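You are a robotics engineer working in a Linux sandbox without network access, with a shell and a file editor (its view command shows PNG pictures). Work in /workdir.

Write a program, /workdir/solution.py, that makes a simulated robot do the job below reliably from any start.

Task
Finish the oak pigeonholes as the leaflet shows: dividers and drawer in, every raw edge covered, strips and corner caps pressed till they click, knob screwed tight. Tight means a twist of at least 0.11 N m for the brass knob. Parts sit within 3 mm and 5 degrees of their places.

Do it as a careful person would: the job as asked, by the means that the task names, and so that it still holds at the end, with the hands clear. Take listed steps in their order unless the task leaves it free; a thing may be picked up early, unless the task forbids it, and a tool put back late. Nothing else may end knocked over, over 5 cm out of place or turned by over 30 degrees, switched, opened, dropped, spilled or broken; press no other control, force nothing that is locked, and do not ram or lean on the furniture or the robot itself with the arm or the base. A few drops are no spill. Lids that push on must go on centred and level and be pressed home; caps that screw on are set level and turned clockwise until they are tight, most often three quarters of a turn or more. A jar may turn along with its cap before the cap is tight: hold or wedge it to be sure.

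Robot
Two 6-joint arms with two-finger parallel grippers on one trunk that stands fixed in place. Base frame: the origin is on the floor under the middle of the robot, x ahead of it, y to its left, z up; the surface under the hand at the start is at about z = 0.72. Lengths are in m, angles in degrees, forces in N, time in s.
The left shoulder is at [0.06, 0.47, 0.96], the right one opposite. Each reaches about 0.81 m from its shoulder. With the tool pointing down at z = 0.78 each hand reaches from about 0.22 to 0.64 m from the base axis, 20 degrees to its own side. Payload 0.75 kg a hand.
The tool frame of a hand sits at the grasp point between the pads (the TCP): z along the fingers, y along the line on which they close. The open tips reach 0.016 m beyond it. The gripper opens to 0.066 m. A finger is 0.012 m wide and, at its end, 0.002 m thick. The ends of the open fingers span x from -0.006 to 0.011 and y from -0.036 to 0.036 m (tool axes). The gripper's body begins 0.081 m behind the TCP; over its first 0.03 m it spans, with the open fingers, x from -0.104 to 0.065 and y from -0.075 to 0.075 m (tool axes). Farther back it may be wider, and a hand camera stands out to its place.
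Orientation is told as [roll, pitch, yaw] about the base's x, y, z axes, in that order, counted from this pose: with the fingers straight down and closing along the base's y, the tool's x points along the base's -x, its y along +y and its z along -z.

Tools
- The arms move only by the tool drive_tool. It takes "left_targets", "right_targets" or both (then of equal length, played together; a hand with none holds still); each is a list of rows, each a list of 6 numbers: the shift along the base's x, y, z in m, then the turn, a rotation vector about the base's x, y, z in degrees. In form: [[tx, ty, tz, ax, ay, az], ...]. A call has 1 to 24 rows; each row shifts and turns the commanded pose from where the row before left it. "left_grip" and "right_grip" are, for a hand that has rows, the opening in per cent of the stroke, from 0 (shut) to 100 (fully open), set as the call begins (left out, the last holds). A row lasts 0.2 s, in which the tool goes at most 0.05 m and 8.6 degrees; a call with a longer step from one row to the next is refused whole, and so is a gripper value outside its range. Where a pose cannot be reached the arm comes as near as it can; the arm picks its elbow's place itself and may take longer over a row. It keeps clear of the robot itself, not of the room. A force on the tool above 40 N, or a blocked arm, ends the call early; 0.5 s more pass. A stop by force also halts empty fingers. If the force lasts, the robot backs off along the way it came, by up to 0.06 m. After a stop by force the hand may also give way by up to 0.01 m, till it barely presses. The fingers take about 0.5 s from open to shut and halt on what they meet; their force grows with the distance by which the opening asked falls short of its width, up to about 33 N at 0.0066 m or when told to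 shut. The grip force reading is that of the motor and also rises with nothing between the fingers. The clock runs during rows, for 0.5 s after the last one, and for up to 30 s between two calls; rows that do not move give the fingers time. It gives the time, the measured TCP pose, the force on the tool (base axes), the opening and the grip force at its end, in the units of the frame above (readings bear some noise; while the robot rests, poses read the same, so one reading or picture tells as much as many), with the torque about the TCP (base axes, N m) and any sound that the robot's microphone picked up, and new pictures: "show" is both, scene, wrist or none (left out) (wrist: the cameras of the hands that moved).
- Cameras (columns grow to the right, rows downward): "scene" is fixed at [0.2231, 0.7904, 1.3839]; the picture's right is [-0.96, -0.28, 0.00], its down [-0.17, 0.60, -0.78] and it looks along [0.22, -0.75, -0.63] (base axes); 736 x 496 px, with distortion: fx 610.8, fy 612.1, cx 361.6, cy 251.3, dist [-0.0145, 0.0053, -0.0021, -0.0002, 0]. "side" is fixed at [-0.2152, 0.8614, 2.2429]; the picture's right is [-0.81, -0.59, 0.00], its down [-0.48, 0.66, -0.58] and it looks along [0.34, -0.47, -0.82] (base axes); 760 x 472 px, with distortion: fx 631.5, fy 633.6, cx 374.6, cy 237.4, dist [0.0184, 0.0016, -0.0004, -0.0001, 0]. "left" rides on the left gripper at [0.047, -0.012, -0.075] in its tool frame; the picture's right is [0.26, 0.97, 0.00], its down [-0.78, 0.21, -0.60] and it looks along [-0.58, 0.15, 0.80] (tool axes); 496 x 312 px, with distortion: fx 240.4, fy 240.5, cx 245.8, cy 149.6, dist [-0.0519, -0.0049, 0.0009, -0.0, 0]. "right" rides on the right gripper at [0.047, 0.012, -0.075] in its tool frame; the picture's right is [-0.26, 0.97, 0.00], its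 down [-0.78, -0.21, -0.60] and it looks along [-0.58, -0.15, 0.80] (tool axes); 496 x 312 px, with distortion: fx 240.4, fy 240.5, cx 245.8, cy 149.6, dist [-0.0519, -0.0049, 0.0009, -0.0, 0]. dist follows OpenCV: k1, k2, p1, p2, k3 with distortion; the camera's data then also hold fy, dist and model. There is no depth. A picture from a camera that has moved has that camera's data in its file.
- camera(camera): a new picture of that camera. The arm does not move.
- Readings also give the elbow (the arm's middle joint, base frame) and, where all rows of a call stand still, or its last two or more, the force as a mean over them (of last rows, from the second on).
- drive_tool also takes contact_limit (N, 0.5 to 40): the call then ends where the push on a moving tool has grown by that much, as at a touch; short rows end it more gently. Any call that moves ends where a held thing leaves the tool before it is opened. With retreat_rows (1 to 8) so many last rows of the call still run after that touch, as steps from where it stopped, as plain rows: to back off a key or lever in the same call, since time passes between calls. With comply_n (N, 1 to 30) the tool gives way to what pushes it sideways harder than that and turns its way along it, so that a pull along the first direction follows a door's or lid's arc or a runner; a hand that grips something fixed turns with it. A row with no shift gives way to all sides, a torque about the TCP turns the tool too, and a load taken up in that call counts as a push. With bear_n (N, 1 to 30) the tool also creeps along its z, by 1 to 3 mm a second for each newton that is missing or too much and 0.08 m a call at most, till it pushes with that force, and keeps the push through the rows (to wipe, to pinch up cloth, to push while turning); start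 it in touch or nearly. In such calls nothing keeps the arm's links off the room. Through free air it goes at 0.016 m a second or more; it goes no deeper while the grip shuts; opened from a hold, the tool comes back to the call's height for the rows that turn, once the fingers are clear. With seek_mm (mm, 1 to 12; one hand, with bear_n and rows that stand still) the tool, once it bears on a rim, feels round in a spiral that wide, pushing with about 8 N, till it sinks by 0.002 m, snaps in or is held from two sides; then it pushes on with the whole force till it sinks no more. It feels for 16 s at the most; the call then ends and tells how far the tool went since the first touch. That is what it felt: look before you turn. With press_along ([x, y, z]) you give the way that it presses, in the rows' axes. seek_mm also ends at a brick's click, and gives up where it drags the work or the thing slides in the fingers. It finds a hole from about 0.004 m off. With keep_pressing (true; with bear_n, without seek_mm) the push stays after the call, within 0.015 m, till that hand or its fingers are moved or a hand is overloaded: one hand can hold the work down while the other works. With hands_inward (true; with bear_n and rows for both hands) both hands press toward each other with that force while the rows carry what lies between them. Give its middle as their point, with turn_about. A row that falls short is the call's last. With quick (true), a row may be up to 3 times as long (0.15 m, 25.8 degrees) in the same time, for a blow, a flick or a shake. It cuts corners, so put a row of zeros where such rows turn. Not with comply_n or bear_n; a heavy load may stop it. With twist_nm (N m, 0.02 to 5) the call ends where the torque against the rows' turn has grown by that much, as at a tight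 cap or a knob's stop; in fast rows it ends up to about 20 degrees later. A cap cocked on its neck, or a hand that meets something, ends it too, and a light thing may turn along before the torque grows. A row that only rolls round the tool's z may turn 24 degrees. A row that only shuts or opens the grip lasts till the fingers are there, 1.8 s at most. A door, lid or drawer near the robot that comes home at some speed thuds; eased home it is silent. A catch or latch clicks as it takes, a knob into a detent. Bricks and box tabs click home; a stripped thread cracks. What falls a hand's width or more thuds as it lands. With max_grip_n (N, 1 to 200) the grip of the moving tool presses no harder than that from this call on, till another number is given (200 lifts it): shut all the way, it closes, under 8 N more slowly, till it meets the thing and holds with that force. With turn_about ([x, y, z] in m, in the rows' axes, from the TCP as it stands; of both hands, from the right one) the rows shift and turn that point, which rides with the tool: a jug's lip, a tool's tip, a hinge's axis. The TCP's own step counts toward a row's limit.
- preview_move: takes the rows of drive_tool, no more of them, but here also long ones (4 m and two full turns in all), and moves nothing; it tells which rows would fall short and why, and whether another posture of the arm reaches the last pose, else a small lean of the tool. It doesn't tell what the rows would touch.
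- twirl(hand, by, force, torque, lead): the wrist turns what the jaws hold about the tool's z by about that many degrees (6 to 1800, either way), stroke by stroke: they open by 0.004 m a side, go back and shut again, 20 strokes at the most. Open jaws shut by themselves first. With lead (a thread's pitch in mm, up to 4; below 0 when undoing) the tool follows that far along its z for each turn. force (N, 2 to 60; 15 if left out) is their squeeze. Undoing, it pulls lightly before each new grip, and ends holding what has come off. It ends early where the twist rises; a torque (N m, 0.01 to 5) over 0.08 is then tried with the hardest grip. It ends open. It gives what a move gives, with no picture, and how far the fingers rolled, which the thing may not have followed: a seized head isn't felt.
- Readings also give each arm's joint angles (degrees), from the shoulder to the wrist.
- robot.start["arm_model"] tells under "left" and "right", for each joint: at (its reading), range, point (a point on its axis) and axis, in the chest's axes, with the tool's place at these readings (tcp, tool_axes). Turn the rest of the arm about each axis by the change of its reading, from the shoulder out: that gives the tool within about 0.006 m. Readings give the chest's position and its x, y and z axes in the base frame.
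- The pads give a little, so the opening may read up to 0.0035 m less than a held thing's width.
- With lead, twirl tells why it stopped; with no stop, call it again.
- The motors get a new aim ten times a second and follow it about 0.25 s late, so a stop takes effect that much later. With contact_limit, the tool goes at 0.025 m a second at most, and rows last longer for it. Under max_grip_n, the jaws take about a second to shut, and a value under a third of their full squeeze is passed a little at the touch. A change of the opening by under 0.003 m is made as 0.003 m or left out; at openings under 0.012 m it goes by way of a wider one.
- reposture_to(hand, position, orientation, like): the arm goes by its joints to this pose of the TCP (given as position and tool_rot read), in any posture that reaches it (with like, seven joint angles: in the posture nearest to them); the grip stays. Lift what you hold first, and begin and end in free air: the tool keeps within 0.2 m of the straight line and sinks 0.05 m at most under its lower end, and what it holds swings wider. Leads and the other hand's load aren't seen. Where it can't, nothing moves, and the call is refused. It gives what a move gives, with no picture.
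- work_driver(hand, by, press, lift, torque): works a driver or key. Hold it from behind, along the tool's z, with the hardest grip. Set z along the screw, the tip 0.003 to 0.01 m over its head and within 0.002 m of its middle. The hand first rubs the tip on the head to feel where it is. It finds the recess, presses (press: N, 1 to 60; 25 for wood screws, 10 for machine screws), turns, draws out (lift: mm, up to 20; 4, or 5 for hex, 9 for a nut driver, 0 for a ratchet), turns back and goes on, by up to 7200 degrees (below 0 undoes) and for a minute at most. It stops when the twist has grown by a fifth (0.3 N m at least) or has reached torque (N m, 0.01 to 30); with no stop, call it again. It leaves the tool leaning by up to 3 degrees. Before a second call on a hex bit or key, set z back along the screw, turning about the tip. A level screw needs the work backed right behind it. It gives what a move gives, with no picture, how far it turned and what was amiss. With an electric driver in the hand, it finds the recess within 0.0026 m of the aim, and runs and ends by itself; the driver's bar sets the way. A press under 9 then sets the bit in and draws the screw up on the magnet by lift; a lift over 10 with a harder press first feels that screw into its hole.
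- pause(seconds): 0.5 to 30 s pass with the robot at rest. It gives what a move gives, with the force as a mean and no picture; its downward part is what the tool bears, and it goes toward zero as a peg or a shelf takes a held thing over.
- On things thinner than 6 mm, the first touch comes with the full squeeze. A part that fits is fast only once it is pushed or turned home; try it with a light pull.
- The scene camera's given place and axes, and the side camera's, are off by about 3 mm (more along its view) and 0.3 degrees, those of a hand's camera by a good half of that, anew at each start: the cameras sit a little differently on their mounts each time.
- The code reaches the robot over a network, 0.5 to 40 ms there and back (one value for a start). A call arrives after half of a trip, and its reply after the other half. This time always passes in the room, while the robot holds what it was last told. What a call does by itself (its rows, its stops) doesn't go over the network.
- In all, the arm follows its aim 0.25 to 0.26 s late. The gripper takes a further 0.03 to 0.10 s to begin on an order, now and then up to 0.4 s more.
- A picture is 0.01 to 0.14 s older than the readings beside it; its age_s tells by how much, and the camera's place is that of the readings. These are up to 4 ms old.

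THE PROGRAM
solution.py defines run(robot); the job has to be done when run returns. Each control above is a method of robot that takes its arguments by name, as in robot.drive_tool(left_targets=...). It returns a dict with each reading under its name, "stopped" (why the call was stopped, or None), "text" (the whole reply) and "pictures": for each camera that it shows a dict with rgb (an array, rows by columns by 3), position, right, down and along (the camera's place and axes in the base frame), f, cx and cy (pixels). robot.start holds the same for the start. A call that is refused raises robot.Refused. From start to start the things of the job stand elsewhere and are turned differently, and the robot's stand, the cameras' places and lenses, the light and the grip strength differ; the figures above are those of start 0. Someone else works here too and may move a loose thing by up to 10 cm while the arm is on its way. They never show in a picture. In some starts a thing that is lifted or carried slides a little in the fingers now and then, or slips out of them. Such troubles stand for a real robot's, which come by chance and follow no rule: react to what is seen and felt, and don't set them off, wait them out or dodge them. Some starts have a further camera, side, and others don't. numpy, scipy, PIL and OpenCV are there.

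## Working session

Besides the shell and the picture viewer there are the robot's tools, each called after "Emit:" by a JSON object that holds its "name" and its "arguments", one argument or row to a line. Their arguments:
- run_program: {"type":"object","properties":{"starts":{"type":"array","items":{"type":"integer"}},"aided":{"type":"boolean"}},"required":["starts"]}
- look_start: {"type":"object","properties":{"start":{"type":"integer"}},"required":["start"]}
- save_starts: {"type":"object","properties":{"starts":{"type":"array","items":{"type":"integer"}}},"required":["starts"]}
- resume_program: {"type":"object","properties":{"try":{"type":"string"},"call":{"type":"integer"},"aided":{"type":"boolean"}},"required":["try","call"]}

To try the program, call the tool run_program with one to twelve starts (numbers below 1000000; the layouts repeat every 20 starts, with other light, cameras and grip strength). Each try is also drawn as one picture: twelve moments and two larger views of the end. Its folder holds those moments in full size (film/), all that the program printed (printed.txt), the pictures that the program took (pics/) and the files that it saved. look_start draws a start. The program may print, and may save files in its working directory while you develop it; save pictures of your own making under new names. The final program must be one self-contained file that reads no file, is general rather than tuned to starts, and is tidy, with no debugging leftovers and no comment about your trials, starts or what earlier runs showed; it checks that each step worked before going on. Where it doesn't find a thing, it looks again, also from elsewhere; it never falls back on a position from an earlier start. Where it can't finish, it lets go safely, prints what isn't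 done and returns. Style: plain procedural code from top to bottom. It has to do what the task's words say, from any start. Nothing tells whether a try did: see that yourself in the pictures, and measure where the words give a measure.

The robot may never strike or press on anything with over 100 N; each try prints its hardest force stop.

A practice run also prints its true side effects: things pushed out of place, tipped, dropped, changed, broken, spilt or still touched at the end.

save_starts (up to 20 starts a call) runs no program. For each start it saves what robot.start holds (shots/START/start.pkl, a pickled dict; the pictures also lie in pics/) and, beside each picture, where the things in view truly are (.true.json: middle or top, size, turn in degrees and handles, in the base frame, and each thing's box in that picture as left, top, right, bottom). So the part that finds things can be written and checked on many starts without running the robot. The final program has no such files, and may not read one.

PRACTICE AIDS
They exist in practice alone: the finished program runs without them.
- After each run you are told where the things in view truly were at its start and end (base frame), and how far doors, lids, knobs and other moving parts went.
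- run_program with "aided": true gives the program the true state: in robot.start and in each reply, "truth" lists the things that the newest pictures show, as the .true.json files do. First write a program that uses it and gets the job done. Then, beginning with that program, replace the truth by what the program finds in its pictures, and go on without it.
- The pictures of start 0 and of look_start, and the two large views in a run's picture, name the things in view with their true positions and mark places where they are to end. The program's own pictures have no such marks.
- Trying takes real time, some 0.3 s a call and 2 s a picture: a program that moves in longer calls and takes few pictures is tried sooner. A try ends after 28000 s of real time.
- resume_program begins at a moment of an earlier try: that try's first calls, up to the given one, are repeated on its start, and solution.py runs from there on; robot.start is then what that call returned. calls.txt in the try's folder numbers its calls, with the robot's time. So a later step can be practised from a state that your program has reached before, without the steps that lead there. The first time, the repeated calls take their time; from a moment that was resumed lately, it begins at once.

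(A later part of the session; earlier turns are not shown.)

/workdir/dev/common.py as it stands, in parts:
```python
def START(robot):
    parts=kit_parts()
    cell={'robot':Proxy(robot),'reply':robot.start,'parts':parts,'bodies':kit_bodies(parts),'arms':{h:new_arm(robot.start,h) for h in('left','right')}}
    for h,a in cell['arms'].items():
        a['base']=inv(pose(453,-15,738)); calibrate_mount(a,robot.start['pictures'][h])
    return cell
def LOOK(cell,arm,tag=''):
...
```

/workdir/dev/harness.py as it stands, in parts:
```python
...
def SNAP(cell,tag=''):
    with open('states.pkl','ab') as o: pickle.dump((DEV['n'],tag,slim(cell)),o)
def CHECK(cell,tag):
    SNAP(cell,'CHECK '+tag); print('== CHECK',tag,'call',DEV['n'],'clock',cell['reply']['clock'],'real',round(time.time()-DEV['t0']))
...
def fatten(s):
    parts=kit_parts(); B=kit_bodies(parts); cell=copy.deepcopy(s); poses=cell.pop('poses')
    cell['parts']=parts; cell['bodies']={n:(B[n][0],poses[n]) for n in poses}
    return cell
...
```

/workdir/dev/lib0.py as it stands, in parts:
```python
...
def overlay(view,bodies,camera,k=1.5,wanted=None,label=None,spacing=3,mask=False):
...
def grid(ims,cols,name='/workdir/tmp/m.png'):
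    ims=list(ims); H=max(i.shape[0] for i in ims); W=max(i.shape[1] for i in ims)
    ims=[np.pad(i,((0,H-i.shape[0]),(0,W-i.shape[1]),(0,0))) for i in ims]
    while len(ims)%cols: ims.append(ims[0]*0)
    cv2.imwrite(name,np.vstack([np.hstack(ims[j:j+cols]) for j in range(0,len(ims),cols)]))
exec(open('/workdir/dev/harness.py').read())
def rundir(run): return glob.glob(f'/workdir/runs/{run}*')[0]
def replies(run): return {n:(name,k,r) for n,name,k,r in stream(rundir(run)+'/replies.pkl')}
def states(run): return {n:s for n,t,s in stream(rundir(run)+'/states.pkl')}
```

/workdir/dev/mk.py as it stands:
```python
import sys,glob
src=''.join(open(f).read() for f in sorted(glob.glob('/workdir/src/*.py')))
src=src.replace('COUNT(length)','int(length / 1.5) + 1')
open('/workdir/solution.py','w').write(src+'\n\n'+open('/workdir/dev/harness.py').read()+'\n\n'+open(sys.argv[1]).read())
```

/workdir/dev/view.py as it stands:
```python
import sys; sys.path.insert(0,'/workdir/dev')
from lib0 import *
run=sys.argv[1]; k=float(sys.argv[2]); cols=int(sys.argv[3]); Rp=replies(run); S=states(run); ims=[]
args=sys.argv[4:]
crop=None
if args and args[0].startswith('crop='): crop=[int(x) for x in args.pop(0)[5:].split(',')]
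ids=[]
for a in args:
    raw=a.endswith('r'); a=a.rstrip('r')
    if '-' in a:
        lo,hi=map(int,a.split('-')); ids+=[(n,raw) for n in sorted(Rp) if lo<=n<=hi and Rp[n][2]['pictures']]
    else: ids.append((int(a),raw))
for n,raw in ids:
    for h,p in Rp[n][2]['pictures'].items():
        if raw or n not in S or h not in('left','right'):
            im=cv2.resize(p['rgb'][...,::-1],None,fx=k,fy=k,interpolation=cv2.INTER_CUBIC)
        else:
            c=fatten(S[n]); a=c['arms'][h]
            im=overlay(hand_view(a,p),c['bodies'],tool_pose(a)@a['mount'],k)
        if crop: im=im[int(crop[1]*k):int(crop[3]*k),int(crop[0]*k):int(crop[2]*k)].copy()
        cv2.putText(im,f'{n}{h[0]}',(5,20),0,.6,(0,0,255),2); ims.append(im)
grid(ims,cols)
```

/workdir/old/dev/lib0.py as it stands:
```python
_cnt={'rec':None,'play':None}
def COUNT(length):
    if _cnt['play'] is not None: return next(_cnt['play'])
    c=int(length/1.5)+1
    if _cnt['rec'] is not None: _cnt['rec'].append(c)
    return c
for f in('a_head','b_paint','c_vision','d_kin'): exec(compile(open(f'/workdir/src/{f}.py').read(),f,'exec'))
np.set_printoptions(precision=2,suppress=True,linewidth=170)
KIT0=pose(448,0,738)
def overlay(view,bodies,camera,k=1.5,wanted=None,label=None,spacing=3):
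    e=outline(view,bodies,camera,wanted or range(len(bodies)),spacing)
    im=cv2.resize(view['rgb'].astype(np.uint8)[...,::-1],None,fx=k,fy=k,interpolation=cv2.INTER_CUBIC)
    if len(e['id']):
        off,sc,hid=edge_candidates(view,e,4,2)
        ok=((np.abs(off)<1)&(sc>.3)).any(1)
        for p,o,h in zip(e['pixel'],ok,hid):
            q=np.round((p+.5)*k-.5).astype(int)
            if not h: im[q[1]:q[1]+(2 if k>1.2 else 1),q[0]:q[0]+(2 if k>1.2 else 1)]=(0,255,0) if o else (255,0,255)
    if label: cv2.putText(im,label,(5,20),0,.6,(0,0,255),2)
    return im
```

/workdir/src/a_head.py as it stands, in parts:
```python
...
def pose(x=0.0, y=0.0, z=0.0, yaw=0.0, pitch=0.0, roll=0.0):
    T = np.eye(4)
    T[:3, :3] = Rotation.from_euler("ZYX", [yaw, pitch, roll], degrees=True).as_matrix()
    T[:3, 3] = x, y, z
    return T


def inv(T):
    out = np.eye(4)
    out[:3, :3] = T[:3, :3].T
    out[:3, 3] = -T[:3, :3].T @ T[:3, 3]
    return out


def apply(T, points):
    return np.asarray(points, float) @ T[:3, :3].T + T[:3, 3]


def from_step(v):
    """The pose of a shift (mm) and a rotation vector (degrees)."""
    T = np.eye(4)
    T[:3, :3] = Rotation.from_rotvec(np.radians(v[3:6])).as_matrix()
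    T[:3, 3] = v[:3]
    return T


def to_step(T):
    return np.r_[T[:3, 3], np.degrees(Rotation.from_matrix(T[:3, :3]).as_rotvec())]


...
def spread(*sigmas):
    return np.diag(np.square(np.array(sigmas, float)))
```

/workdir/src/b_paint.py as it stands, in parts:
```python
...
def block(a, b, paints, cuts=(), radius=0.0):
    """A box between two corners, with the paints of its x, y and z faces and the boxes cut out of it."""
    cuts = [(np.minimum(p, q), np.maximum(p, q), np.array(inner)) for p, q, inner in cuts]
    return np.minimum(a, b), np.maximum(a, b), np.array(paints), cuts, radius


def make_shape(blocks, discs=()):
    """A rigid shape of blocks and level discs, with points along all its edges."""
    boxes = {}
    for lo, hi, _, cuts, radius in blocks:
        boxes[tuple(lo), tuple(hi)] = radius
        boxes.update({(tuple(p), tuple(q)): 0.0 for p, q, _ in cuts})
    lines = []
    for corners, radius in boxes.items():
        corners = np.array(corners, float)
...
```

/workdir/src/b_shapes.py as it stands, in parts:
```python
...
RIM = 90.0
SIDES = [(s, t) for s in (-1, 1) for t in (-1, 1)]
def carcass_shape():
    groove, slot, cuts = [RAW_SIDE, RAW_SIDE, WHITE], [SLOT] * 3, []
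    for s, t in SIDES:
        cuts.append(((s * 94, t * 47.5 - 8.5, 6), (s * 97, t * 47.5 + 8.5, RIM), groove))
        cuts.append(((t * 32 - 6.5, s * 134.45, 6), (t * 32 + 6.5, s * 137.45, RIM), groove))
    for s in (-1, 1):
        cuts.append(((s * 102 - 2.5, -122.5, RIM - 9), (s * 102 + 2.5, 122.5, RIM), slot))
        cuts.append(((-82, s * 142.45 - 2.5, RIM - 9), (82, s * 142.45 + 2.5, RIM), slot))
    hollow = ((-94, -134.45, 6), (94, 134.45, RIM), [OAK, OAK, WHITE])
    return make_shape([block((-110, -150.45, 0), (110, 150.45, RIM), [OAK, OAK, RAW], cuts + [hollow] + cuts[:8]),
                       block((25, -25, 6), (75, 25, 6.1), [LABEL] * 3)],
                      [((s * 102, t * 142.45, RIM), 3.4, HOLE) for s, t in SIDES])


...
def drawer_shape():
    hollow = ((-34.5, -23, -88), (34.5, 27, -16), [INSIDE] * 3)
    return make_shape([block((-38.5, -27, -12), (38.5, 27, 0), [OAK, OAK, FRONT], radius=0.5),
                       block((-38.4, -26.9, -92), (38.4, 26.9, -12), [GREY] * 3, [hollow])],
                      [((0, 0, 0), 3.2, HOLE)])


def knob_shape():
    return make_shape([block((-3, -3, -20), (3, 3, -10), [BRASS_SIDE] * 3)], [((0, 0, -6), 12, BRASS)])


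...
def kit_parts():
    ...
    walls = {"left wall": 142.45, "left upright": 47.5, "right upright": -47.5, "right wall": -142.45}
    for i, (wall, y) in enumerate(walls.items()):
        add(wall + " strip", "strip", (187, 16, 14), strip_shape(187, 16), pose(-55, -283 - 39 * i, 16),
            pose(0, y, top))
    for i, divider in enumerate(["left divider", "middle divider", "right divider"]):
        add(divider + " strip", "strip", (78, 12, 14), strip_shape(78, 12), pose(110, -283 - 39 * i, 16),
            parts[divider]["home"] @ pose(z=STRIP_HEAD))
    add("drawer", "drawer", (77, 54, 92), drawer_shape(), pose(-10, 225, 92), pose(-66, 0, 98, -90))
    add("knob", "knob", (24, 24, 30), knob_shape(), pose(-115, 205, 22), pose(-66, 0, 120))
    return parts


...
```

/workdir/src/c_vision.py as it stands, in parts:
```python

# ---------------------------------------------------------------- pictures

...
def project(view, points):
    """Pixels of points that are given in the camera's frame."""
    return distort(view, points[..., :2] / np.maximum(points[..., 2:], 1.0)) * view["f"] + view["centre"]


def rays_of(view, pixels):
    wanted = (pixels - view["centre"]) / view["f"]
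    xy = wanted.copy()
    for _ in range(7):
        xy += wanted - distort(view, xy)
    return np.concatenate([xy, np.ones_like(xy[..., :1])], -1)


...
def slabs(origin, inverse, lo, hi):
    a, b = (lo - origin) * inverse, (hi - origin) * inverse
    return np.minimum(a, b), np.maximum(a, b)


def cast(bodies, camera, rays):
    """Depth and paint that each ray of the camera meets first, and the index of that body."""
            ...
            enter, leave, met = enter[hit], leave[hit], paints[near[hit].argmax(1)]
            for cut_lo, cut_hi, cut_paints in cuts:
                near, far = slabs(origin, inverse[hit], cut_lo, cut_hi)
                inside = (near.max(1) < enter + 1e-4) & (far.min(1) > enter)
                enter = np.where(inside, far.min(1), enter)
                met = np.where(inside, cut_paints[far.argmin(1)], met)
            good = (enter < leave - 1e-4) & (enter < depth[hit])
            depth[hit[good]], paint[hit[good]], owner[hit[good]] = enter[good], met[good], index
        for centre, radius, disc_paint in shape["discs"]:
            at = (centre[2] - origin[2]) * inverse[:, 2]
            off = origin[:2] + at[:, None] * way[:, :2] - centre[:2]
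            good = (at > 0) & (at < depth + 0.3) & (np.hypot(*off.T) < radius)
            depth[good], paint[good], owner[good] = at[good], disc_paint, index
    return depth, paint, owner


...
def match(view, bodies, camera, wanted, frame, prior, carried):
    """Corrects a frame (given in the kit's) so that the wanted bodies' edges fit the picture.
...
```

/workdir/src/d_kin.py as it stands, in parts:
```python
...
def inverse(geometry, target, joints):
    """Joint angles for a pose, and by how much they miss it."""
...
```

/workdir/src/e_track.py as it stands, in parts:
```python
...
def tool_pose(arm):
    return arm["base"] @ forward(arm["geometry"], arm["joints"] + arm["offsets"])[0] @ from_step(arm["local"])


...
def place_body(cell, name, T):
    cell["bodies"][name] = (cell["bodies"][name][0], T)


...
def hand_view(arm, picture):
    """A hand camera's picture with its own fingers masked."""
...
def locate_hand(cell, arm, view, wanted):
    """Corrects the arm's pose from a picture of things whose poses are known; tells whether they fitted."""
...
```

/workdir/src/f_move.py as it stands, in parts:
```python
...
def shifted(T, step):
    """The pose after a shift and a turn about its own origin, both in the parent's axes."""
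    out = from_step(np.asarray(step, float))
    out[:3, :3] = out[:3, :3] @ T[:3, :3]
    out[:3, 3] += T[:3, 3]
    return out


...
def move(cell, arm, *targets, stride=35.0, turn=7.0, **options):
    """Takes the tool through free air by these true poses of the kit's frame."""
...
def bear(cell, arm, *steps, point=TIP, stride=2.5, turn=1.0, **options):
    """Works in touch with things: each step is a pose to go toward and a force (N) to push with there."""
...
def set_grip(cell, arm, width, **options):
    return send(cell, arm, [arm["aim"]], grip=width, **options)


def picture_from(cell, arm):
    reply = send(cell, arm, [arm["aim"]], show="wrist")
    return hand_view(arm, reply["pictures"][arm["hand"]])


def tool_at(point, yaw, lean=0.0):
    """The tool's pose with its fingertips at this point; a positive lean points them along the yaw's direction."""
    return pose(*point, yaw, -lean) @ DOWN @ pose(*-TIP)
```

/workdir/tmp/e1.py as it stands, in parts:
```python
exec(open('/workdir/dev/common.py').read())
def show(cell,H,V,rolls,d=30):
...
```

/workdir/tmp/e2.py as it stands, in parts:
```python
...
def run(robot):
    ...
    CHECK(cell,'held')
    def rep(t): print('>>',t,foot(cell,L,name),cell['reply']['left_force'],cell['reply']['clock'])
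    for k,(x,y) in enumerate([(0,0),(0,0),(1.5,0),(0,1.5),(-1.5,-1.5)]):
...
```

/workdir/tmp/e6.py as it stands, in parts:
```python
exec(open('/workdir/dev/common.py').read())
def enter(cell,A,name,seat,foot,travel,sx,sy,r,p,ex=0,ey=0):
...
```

View /workdir/tmp/m.png

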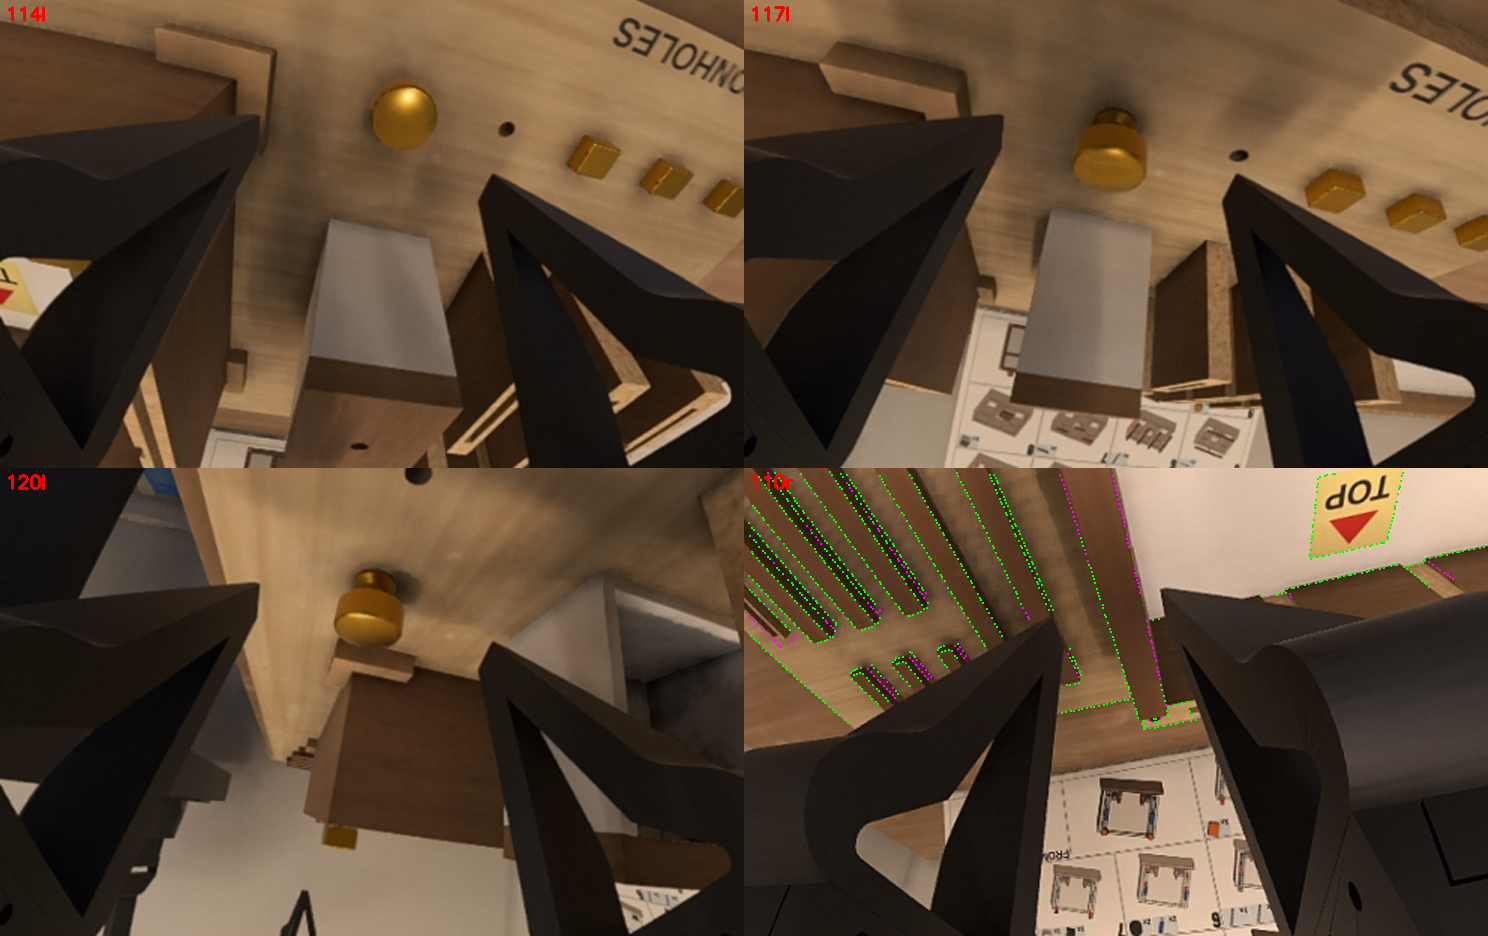

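```bash
cd /workdir
python3 - <<'E'
s=open('src/b_paint.py').read()
a=s.index('def make_shape'); 
s=s[:a]+'''def drum(top, radius, height, paints, rounded=0.0):
    """An upright cylinder under the middle of its top, with the paints of its wall and its top."""
    return np.array(top, float), radius, height, paints, rounded


def box_lines(corners, radius):
    for axis in range(3):
        u, v = (axis + 1) % 3, (axis + 2) % 3
        length = corners[1, axis] - corners[0, axis]
        if not 2 * radius + 1 < length < 2000:
            continue
        count = int(length / 1.5) + 1
        for i, j in ((0, 0), (0, 1), (1, 0), (1, 1)):
            points = np.zeros((count, 3))
            points[:, u], points[:, v] = corners[i, u], corners[j, v]
            points[:, axis] = corners[0, axis] + radius + (np.arange(count) + 0.5) / count * (length - 2 * radius)
            faces = [np.eye(3)[u] * (2 * i - 1), np.eye(3)[v] * (2 * j - 1)]
            yield (points, np.tile(np.eye(3)[axis] * length / count, (count, 1)), np.tile(faces, (count, 1, 1)),
                   np.full(count, radius))


def drum_lines(top, radius, height, _, rounded):
    angle = np.arange(48) * np.pi / 24
    out, up = np.c_[np.cos(angle), np.sin(angle), 0 * angle], np.tile([0.0, 0.0, 1.0], (48, 1))
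    for drop, way in {0: 1, height: -1}.items():
        yield (top + radius * out - drop * up, np.cross(up, out) * radius * np.pi / 24, np.stack([out, way * up], 1),
               np.full(48, rounded))
    for drop in np.arange(rounded + 0.75, height - rounded, 1.5):
        yield top + radius * out - drop * up, up, np.stack([out, out], 1), np.zeros(48)


def make_shape(blocks, drums=()):
    """A rigid shape of blocks and drums, with points along all its edges."""
    boxes = {}
    for lo, hi, _, cuts, radius in blocks:
        boxes[tuple(lo), tuple(hi)] = radius
        boxes.update({(tuple(p), tuple(q)): 0.0 for p, q, _ in cuts})
    lines = [line for corners, radius in boxes.items() for line in box_lines(np.array(corners, float), radius)]
    lines += [line for one in drums for line in drum_lines(*one)]
    points, steps, faces, radii = (np.concatenate(column) for column in zip(*lines))
    return {"blocks": blocks, "drums": drums, "points": points, "steps": steps, "faces": faces, "radii": radii,
            "lottery": np.arange(len(points)) * 0.618034 % 1}
'''
open('src/b_paint.py','w').write(s)
s=open('src/c_vision.py').read()
a=s.index('        for centre, radius, disc_paint'); b=s.index('    return depth, paint, owner')
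s=s[:a]+'''        for top, radius, height, paints, _ in shape["drums"]:
            off, square = origin - top, np.sum(way[:, :2] ** 2, 1) + 1e-12
            middle = -way[:, :2] @ off[:2] / square
            half = np.sqrt(np.maximum(middle ** 2 - (off[:2] @ off[:2] - radius ** 2) / square, 0))
            near, far = slabs(off[2], inverse[:, 2], -height - 1e-3, 0.0)
            enter = np.maximum(middle - half, near)
            good = (enter < np.minimum(middle + half, far)) & (enter > 0) & (enter < depth + 0.3)
            depth[good], owner[good] = enter[good], index
            paint[good] = np.where(middle - half > near, *paints)[good]
'''+s[b:]
open('src/c_vision.py','w').write(s)
s=open('src/b_shapes.py').read()
s=s.replace("[((s * 102, t * 142.45, RIM), 3.4, HOLE) for s, t in SIDES]","[drum((s * 102, t * 142.45, RIM), 3.4, 0, [HOLE] * 2) for s, t in SIDES]")
s=s.replace("[((0, 0, 0), 3.2, HOLE)]","[drum((0, 0, 0), 3.2, 0, [HOLE] * 2)]")
s=s.replace("return make_shape([block((-3, -3, -20), (3, 3, -10), [BRASS_SIDE] * 3)], [((0, 0, -6), 12, BRASS)])","return make_shape([], [drum((0, 0, 0), 12, 14, [BRASS_SIDE, BRASS], 2.0), drum((0, 0, -14), 7, 8, [BRASS_SIDE] * 2)])")
open('src/b_shapes.py','w').write(s)
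E
cat > tmp/h.py <<'E'
import sys; sys.path.insert(0,'/workdir/dev')
from lib0 import *
from scipy.optimize import minimize
Rp=replies('014'); S=states('014')
V=[]
for n in(114,117,120,4):
    if n not in S: continue
    c=fatten(S[n]); a=c['arms']['left']; v=hand_view(a,Rp[n][2]['pictures']['left']); cam=tool_pose(a)@a['mount']
    p=project(v,apply(inv(cam),[-115,205,12])); x0,y0=(p-40).astype(int)
    if min(x0,y0)<0: continue
    rgb=v['rgb'][y0:y0+80,x0:x0+80]; sat=1-rgb[...,2]/(rgb[...,0]+1)
    V.append((v,cam,x0,y0,rgb,np.clip((sat-.56)/.16,0,1)))
def shape(p): return make_shape([],[drum((0,0,0),p[3],p[4],[BRASS_SIDE,BRASS],1.5),drum((0,0,-p[4]),p[5],p[2]-p[4],[BRASS_SIDE]*2)])
def sil(p,v,cam,x0,y0):
    px=np.stack(np.meshgrid(np.arange(240)/3-1/3+x0,np.arange(240)/3-1/3+y0),-1).reshape(-1,2)
    sh={'blocks':[],'drums':[drum((0,0,-1),p[3],p[4]-2,[1,1]),drum((0,0,0),p[3]-1,p[4],[1,1]),drum((0,0,-p[4]),p[5],p[2]-p[4],[1,1])]}
    d,pa,o=cast({'k':(sh,pose(p[0],p[1],p[2]))},cam,rays_of(v,px))
    return cv2.resize((o>=0).reshape(240,240).astype(np.float32),(80,80),interpolation=cv2.INTER_AREA)
f=lambda p:sum(np.abs(sil(p,*w[:4])-w[5]).sum() for w in V[:3])
p0=np.array([-115,205,22,12,14,7.])
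r=minimize(f,p0,method='Nelder-Mead',options={'initial_simplex':np.r_[[p0],p0+np.eye(6)*2],'maxfev':300}); print(r.x,r.fun)
ims=[]
for v,cam,x0,y0,rgb,m in V:
    im=overlay(v,{'k':(shape(r.x),pose(*r.x[:3]))},cam,6,spacing=1.5)[y0*6:y0*6+480,x0*6:x0*6+480]; ims.append(im)
grid(ims,3)
E
python3 tmp/h.py
```

```text
[-114.77  214.86   21.8    12.41   10.84    8.25] 859.373291015625
```

View /workdir/tmp/m.png

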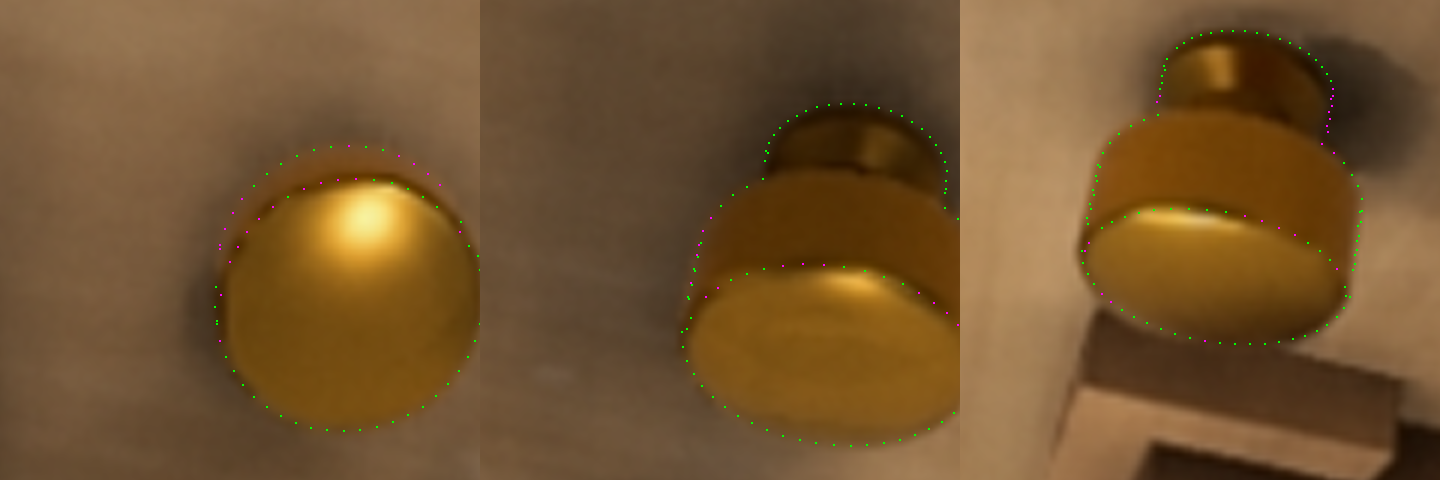

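```bash
cd /workdir; python3 - <<'E'
s=open('src/b_shapes.py').read()
s=s.replace("[drum((0, 0, 0), 12, 14, [BRASS_SIDE, BRASS], 2.0), drum((0, 0, -14), 7, 8, [BRASS_SIDE] * 2)]","[drum((0, 0, 0), 12, 10.5, [BRASS_SIDE, BRASS], 1.0), drum((0, 0, -10.5), 8, 11, [BRASS_SIDE] * 2)]")
s=s.replace("pose(-115, 205, 22), pose(-66, 0, 120)","pose(-115, 215, 21.5), pose(-66, 0, 119.5)")
open('src/b_shapes.py','w').write(s)
E
sed -n 1,33p tmp/e1.py | cut -c1-200 | tail -16
cat > tmp/e7.py <<'E'
exec(open('/workdir/dev/common.py').read())
def run(robot):
    cell=START(robot); L,R=cell['arms']['left'],cell['arms']['right']
    move(cell,R,tool_at((-80,-260,200),0)); LOOK(cell,R)
    move(cell,L,tool_at((-80,300,200),0)); LOOK(cell,L)
    name='knob'; P=cell['bodies'][name][1]; G=P@tool_at((0,0,-8),0,0)
    move(cell,L,shifted(G,[0,0,150,0,0,0]),grip=44); move(cell,L,shifted(G,[0,0,40,0,0,0])); LOOK(cell,L)
    move(cell,L,shifted(G,[0,0,15,0,0,0]),stride=12); move(cell,L,G,stride=6)
    r=set_grip(cell,L,0); print('grip',L['width'])
    g=inv(tool_pose(L))@P; print('grasp',to_step(g)); g[1,3]=0; L['held']=name; L['grasp']=g
    move(cell,L,shifted(G,[0,0,25,0,0,0]),stride=8); move(cell,L,shifted(G,[0,0,150,0,0,0]))
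    move(cell,L,tool_at((-130,70,170),0,0))
    move(cell,R,tool_at((-130,-60,130),90,45)); LOOK(cell,R)
    move(cell,R,tool_at((-130,-20,150),90,55)); LOOK(cell,R)
    move(cell,R,tool_at((-80,-260,200),0))
    D=cell['bodies']['drawer'][1]
    move(cell,L,D@tool_at((-15,0,60),0,0)); v=picture_from(cell,L)
    locate_hand(cell,L,v,[n for n in cell['bodies'] if n not in('knob','drawer')])
    step,info,share,count=match(v,cell['bodies'],tool_pose(L)@L['mount'],['drawer'],D,spread(3,3,.3,.1,.1,3),'bodies'); print('drawer',step,share,count)
    D=D@from_step(step); place_body(cell,'drawer',D); SNAP(cell)
    CHECK(cell,'over drawer')
    def at(x,y,z): return D@pose(x,y,z+21.5)@inv(L['grasp'])
    def rep(t): print('>>',t,to_step(inv(D@pose(z=21.5))@cell['bodies'][name][1]),cell['reply']['left_force'],cell['reply']['left_ft_torque'],cell['reply']['clock'])
    move(cell,L,at(0,0,22),stride=12); rep('hover')
    for z in(14,10,6,3,0):
        bear(cell,L,(at(0,0,z),(0,0,0))); rep(f'z {z}')
    LOOK(cell,L)
    CHECK(cell,'down')
E
python3 dev/mk.py tmp/e7.py
```

```text
    move(cell,A,shifted(G,[0,0,30,0,0,0]),stride=10); LOOK(cell,A)
    move(cell,A,shifted(G,[0,0,220-G[2,3],0,0,0]))
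def run(robot):
    cell=START(robot); L,R=cell['arms']['left'],cell['arms']['right']
    move(cell,R,tool_at((-80,-260,200),0)); LOOK(cell,R)
    move(cell,L,tool_at((-80,300,200),0)); LOOK(cell,L)
    move(cell,R,tool_at((-60,-200,160),45)); LOOK(cell,R)
    move(cell,L,tool_at((-60,200,160),-45)); LOOK(cell,L)
    CHECK(cell,'cal')
    G=PICK(cell,R,'left divider strip',5)
    show(cell,R,L,[0,45,90]); putback(cell,R,G)
    G=PICK(cell,L,'far right cap',8)
    show(cell,L,R,[0,45]); putback(cell,L,G)
    G=PICK(cell,L,'left divider',20,up=230)
    show(cell,L,R,[0,45,90],d=90)
    CHECK(cell,'end')
```

Emit:
{"name": "run_program", "arguments": {
  "starts": [3,4,5]
}}

```text
start 3: the program ran to its end; ended at 39 s after 27 calls; force stops 0; side effects: ph knob is still touched; picture: runs/015_start3/film.png
truly, at the start (base frame, m): upright divider middle [0.503, 0.375, 0.768], turned -90.0 degrees; upright divider middle [0.503, 0.325, 0.768], turned -90.0 degrees; short divider middle [0.558, 0.275, 0.768], turned 0.0 degrees; short divider middle [0.448, 0.275, 0.768], turned 0.0 degrees; short divider middle [0.558, 0.225, 0.768], turned 0.0 degrees; little drawer middle [0.443, 0.21, 0.784], turned 0.0 degrees; corner cap middle [0.338, 0.375, 0.739], turned -90.0 degrees; corner cap middle [0.338, 0.333, 0.739], turned -90.0 degrees; corner cap middle [0.338, 0.291, 0.739], turned -90.0 degrees; corner cap middle [0.338, 0.249, 0.739], turned -90.0 degrees; long edge strip middle [0.448, -0.22, 0.747], turned 0.0 degrees; medium edge strip middle [0.398, -0.298, 0.747], turned -90.0 degrees; medium edge strip middle [0.398, -0.376, 0.747], turned -90.0 degrees; long edge strip middle [0.448, -0.259, 0.747], turned 0.0 degrees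; medium edge strip middle [0.398, -0.337, 0.747], turned -90.0 degrees; medium edge strip middle [0.398, -0.415, 0.747], turned -90.0 degrees
truly, at the end (base frame, m): upright divider middle [0.503, 0.375, 0.768], turned -90.0 degrees; upright divider middle [0.503, 0.325, 0.768], turned -90.0 degrees; short divider middle [0.558, 0.275, 0.768], turned 0.0 degrees; short divider middle [0.448, 0.275, 0.768], turned 0.0 degrees; short divider middle [0.558, 0.225, 0.768], turned 0.0 degrees; little drawer middle [0.443, 0.21, 0.784], turned 0.0 degrees; corner cap middle [0.338, 0.375, 0.739], turned -90.0 degrees; corner cap middle [0.338, 0.333, 0.739], turned -90.0 degrees; corner cap middle [0.338, 0.291, 0.739], turned -90.0 degrees; corner cap middle [0.338, 0.249, 0.739], turned -90.0 degrees; long edge strip middle [0.448, -0.22, 0.747], turned 0.0 degrees; medium edge strip middle [0.398, -0.298, 0.747], turned -90.0 degrees; medium edge strip middle [0.398, -0.376, 0.747], turned -90.0 degrees; long edge strip middle [0.448, -0.259, 0.747], turned 0.0 degrees; medium edge strip middle [0.398, -0.337, 0.747], turned -90.0 degrees; medium edge strip middle [0.398, -0.415, 0.747], turned -90.0 degrees
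   1 move right [-0.6  0.  -2.4 -0.2  0.4 -0.2] None
   2 hand right [-0.17  3.25  0.27  1.86 -1.19  1.15] 0.82 520
   3 move left [ 1.1  0.9 -0.8  0.2  0.3 -0. ] None
   4 hand left [-1.48  0.58 -1.83  0.44 -0.25 -1.57] 0.96 666
   5 move left [-1.19 -1.21 -0.41  0.18 -0.14 -0.29] None
   6 move left [ 0.29 -0.41 -0.28  0.03 -0.28  0.  ] None
   7 hand left [-1.01 -1.83  0.28 -0.21 -0.18  0.05] 0.9 205
   8 move left [-0.43 -0.07  0.33 -0.26  0.08  0.29] None
   9 move left [ 0.08  1.11 -0.09 -0.14 -0.05 -0.38] None
grip 23.400000000000002
grasp [  2.33  -1.52   6.91   0.6  179.75   0.1 ]
   11 move left [-0.79  0.95 -1.5   0.24  0.49  0.18] None
   12 move left [ 0.09 -0.28 -0.21  0.01  0.03 -0.06] None
   13 move left [-0.67  0.28 -0.06  0.34 -0.12 -0.01] None
   14 move right [-0.18 -0.33 -0.53 -0.02  0.16 -0.04] None
   15 hand right [-1.08  1.68  0.63 -0.89  0.49  0.31] 0.88 417
   16 move right [ 0.4   0.7   0.19  0.15 -0.33  0.15] None
   17 hand right [-0.05  0.05 -0.7  -0.02  0.08  0.03] 0.87 312
   18 move right [-0.34 -0.4  -0.85 -0.05  0.06  0.26] None
   19 move left [ 0.95  0.71 -0.48 -0.42 -0.06  0.5 ] None
   20 hand left [0.23 0.69 0.52 0.13 0.01 0.11] 0.99 590
drawer [-0.02 -0.08 -0.01  0.   -0.   -0.  ] 0.7441860465116279 64
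== CHECK over drawer call 20 clock 30.7 real 39
   21 move left [-0.74 -0.68 -1.04  0.05 -0.12 -0.25] None
>> hover [-0.72 -0.67 20.96  0.05 -0.12 -0.25] [-4.7, 3.3, -0.4] [0.0, 0.06, 0.06] 32.3
>> z 14 [ 0.26 -0.99 15.14  0.06  0.18 -0.25] [0.4, -0.9, 0.9] [0.03, 0.03, 0.02] 33.6
>> z 10 [ 0.87 -1.   11.12  0.06  0.18 -0.14] [0.4, -0.5, 1.5] [0.03, 0.03, -0.03] 34.8
>> z 6 [ 0.49 -0.82  8.81  0.06  0.07 -0.13] [-0.2, 0.3, 4.6] [0.08, 0.08, -0.04] 35.9
>> z 3 [ 0.9  -0.92  8.81 -0.04 -0.03 -0.13] [-2.0, 1.3, 9.9] [0.11, 0.17, -0.04] 37.1
>> z 0 [ 2.25 -1.44  8.41 -0.25 -0.32 -0.12] [-1.0, 0.8, 11.2] [0.07, 0.24, -0.03] 38.2
   27 hand left [-0.15 -0.06 -0.18  0.03  0.05 -0.05] 0.96 595
   in hand [ 0.21 -0.03  0.09  0.45  2.22 -0.  ] 0.63 29 [0.32 0.2  0.7  1.1  0.74 1.  ]
== CHECK down call 27 clock 39.0 real 55

start 4: the program ran to its end; ended at 40 s after 27 calls; force stops 0; side effects: ph knob is still touched; picture: runs/015_start4/film.png
truly, at the start (base frame, m): upright divider middle [0.503, 0.375, 0.768], turned -90.0 degrees; upright divider middle [0.503, 0.325, 0.768], turned -90.0 degrees; short divider middle [0.558, 0.275, 0.768], turned 0.0 degrees; short divider middle [0.448, 0.275, 0.768], turned 0.0 degrees; short divider middle [0.558, 0.225, 0.768], turned 0.0 degrees; little drawer middle [0.443, 0.21, 0.784], turned 0.0 degrees; corner cap middle [0.338, 0.375, 0.739], turned -90.0 degrees; corner cap middle [0.338, 0.333, 0.739], turned -90.0 degrees; corner cap middle [0.338, 0.291, 0.739], turned -90.0 degrees; corner cap middle [0.338, 0.249, 0.739], turned -90.0 degrees; long edge strip middle [0.448, -0.22, 0.747], turned 0.0 degrees; medium edge strip middle [0.398, -0.298, 0.747], turned -90.0 degrees; medium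 edge strip middle [0.398, -0.376, 0.747], turned -90.0 degrees; long edge strip middle [0.448, -0.259, 0.747], turned 0.0 degrees; medium edge strip middle [0.398, -0.337, 0.747], turned -90.0 degrees; medium edge strip middle [0.398, -0.415, 0.747], turned -90.0 degrees
truly, at the end (base frame, m): upright divider middle [0.503, 0.375, 0.768], turned -90.0 degrees; upright divider middle [0.503, 0.325, 0.768], turned -90.0 degrees; short divider middle [0.558, 0.275, 0.768], turned 0.0 degrees; short divider middle [0.448, 0.275, 0.768], turned 0.0 degrees; short divider middle [0.558, 0.225, 0.768], turned 0.0 degrees; little drawer middle [0.444, 0.21, 0.784], turned 0.0 degrees; corner cap middle [0.338, 0.375, 0.739], turned -90.0 degrees; corner cap middle [0.338, 0.333, 0.739], turned -90.0 degrees; corner cap middle [0.338, 0.291, 0.739], turned -90.0 degrees; corner cap middle [0.338, 0.249, 0.739], turned -90.0 degrees; long edge strip middle [0.448, -0.22, 0.747], turned 0.0 degrees; medium edge strip middle [0.398, -0.298, 0.747], turned -90.0 degrees; medium edge strip middle [0.398, -0.376, 0.747], turned -90.0 degrees; long edge strip middle [0.448, -0.259, 0.747], turned 0.0 degrees; medium edge strip middle [0.398, -0.337, 0.747], turned -90.0 degrees; medium edge strip middle [0.398, -0.415, 0.747], turned -90.0 degrees
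   1 move right [ 1.7  0.4 -4.3 -0.1  0.  -0. ] None
   2 hand right [ 1.27 -0.27  0.66 -0.9  -1.24 -1.73] 0.76 473
   3 move left [-0.9  0.2 -0.6  0.2  0.1  0.2] None
   4 hand left [-2.67  0.7  -1.51  0.36  0.92 -3.1 ] 0.96 666
   5 move left [-0.64 -1.71 -2.74  0.11  0.34 -0.1 ] None
   6 move left [ 2.2  -0.81  0.28  0.04  0.01  0.08] None
   7 hand left [-0.5  -2.19 -0.24 -0.23 -0.19  0.02] 0.91 217
   8 move left [-0.3   0.08  0.32  0.01 -0.26 -0.  ] None
   9 move left [-1.01  1.48  0.13  0.05  0.13 -0.19] None
grip 23.0
grasp [  2.8   -0.27   7.86   0.45 179.96  -0.4 ]
   11 move left [ 0.52 -0.2   0.62 -0.29 -0.12 -0.22] None
   12 move left [-3.17 -0.28 -2.06  0.3   0.19  0.15] None
   13 move left [-3.41  1.12 -0.59  0.2   0.07  0.  ] None
   14 move right [-2.8  -0.34  2.22 -0.34  0.05  0.15] None
   15 hand right [ 0.18  0.3  -1.27 -0.15  0.44  0.61] 0.85 412
   16 move right [ 2.01 -1.37  0.46 -0.1  -0.17 -0.4 ] None
   17 hand right [-0.09  0.14 -0.91 -0.06  0.01 -0.02] 0.79 301
   18 move right [-2.36  1.33 -2.29 -0.23 -0.01  0.2 ] None
   19 move left [ 5.31  0.71  1.37 -0.32 -0.1   0.29] None
   20 hand left [ 0.06  0.61 -0.26  0.1   0.02 -0.06] 0.99 615
drawer [-0.05 -0.12 -0.01  0.   -0.   -0.02] 0.6935483870967742 43
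== CHECK over drawer call 20 clock 31.3 real 37
   21 move left [ 1.51 -0.8  -1.33  0.22  0.09 -0.31] None
>> hover [ 1.5  -0.75 20.67  0.22  0.09 -0.31] [-5.3, 2.6, -1.0] [0.0, 0.06, 0.05] 33.0
>> z 14 [ 0.35 -0.05 14.97 -0.18  0.11  0.11] [0.3, -1.2, 0.9] [0.07, 0.02, -0.02] 34.3
>> z 10 [ 0.17 -0.16 11.65 -0.18  0.01  0.11] [-0.4, 0.1, 1.7] [0.05, 0.03, -0.08] 35.4
>> z 6 [ 0.28 -0.18  6.83 -0.17  0.11  0.22] [0.3, -0.5, 2.4] [0.11, 0.08, -0.1] 36.6
>> z 3 [ 0.5  -0.19  6.73 -0.27  0.01  0.22] [1.7, -0.6, 9.2] [0.19, 0.16, -0.04] 37.7
>> z 0 [ 0.63 -0.21  6.63 -0.38 -0.18  0.23] [0.8, -0.5, 11.8] [0.29, 0.16, -0.07] 38.8
   27 hand left [ 0.07 -0.01  0.02  0.02 -0.02 -0.02] 0.97 565
   in hand [-0.33 -0.06  0.11 -0.32  0.09 -0.01] 0.58 26 [0.34 0.21 0.78 1.21 1.13 1.  ]
== CHECK down call 27 clock 39.6 real 52

start 5: the program ran to its end; ended at 41 s after 27 calls; force stops 0; side effects: ph knob is still touched; picture: runs/015_start5/film.png
truly, at the start (base frame, m): upright divider middle [0.503, 0.375, 0.768], turned -90.0 degrees; upright divider middle [0.503, 0.325, 0.768], turned -90.0 degrees; short divider middle [0.558, 0.275, 0.768], turned 0.0 degrees; short divider middle [0.448, 0.275, 0.768], turned 0.0 degrees; short divider middle [0.558, 0.225, 0.768], turned 0.0 degrees; little drawer middle [0.443, 0.21, 0.784], turned 0.0 degrees; corner cap middle [0.338, 0.375, 0.739], turned -90.0 degrees; corner cap middle [0.338, 0.333, 0.739], turned -90.0 degrees; corner cap middle [0.338, 0.291, 0.739], turned -90.0 degrees; corner cap middle [0.338, 0.249, 0.739], turned -90.0 degrees; long edge strip middle [0.448, -0.22, 0.747], turned 0.0 degrees; medium edge strip middle [0.398, -0.298, 0.747], turned -90.0 degrees; medium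 edge strip middle [0.398, -0.376, 0.747], turned -90.0 degrees; long edge strip middle [0.448, -0.259, 0.747], turned 0.0 degrees; medium edge strip middle [0.398, -0.337, 0.747], turned -90.0 degrees; medium edge strip middle [0.398, -0.415, 0.747], turned -90.0 degrees
truly, at the end (base frame, m): upright divider middle [0.503, 0.375, 0.768], turned -90.0 degrees; upright divider middle [0.503, 0.325, 0.768], turned -90.0 degrees; short divider middle [0.558, 0.275, 0.768], turned 0.0 degrees; short divider middle [0.448, 0.275, 0.768], turned 0.0 degrees; short divider middle [0.558, 0.225, 0.768], turned 0.0 degrees; little drawer middle [0.444, 0.21, 0.784], turned 0.0 degrees; corner cap middle [0.338, 0.375, 0.739], turned -90.0 degrees; corner cap middle [0.338, 0.333, 0.739], turned -90.0 degrees; corner cap middle [0.338, 0.291, 0.739], turned -90.0 degrees; corner cap middle [0.338, 0.249, 0.739], turned -90.0 degrees; long edge strip middle [0.448, -0.22, 0.747], turned 0.0 degrees; medium edge strip middle [0.398, -0.298, 0.747], turned -90.0 degrees; medium edge strip middle [0.398, -0.376, 0.747], turned -90.0 degrees; long edge strip middle [0.448, -0.259, 0.747], turned 0.0 degrees; medium edge strip middle [0.398, -0.337, 0.747], turned -90.0 degrees; medium edge strip middle [0.398, -0.415, 0.747], turned -90.0 degrees
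   1 move right [-1.3  1.4 -1.  -0.1 -0.   0.2] None
   2 hand right [ 0.62  2.78  0.84  1.18 -1.42  0.04] 0.8 530
   3 move left [-0.1  0.9 -2.9  0.3  0.2 -0. ] None
   4 hand left [-0.08  2.98  2.59 -1.58  2.26  5.2 ] 0.89 566
   5 move left [ 1.51 -0.43 -0.48 -0.11 -0.05 -0.26] None
   6 move left [-0.9  -0.16  0.64 -0.23  0.07 -0.02] None
   7 hand left [-0.18 -0.53 -0.23 -0.23  0.07  0.15] 0.83 200
   8 move left [-1.16  0.14  0.57 -0.01 -0.02  0.29] None
   9 move left [-0.67  0.14 -0.02  0.09  0.09  0.18] None
grip 23.5
grasp [  3.55   0.02   7.5   -0.29 179.91   0.31]
   11 move left [ 0.78  0.25 -1.14  0.04  0.07 -0.03] None
   12 move left [ 0.2   1.37 -0.63  0.32  0.09  0.52] None
   13 move left [-1.1  -0.12 -2.23 -0.13 -0.25 -0.57] None
   14 move right [ 0.63 -1.58 -1.29 -0.33 -0.09 -0.14] None
   15 hand right [-1.68  1.29  0.18 -0.6   0.39  0.19] 0.86 417
   16 move right [-0.4  -0.21 -2.06 -0.07 -0.01  0.01] None
   17 hand right [ 0.13  0.1  -0.91 -0.05 -0.03 -0.03] 0.85 310
   18 move right [ 0.29 -1.97 -1.55 -0.13 -0.07 -0.22] None
   19 move left [ 2.4   0.46  1.34 -0.04  0.46  0.23] None
   20 hand left [-0.97 -0.44 -0.73  0.13  0.04 -0.04] 0.95 566
drawer [-0.04  0.45  0.   -0.    0.02 -0.01] 0.7108433734939759 59
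== CHECK over drawer call 20 clock 32.1 real 39
   21 move left [-0.86 -0.84  0.5  -0.01 -0.1  -0.25] None
>> hover [-0.85 -0.82 22.5  -0.01 -0.1  -0.25] [-4.8, 3.7, 0.1] [-0.03, 0.09, 0.06] 33.8
>> z 14 [-0.33 -0.23 15.12  0.06 -0.18 -0.34] [0.0, -0.6, 1.2] [0.01, 0.08, -0.02] 35.3
>> z 10 [-0.21 -0.15 10.12  0.04 -0.17 -0.29] [0.2, -0.7, 1.0] [0.02, 0.09, 0.0] 36.4
>> z 6 [ 0.05 -0.14  6.14  0.12 -0.17 -0.23] [1.2, -1.1, 2.2] [-0.01, 0.15, -0.04] 37.5
>> z 3 [ 0.44 -0.07  5.91  0.02 -0.26 -0.24] [1.5, -0.4, 10.2] [0.06, 0.21, -0.08] 38.7
>> z 0 [ 0.56 -0.09  5.81  0.02 -0.36 -0.25] [0.7, -0.9, 12.6] [0.14, 0.23, -0.08] 39.8
   27 hand left [-0.13  0.38 -0.48  0.   -0.1  -0.05] 0.95 563
   in hand [ 0.13  0.02  0.75 -0.27  0.26  0.  ] 0.57 26 [0.35 0.24 0.74 1.29 1.12 1.  ]
== CHECK down call 27 clock 40.6 real 55
```

```bash
cd /workdir; sed -i "s#glob.glob(f'/workdir/runs/{run}\*')\[0\]#sorted(glob.glob(f'/workdir/runs/{run}*'))[0]#" dev/lib0.py dev/harness.py; python3 dev/view.py 015_start3 2.5 2 crop=100,60,400,312 15r 17r 7 20
```

```text
(no output)
```

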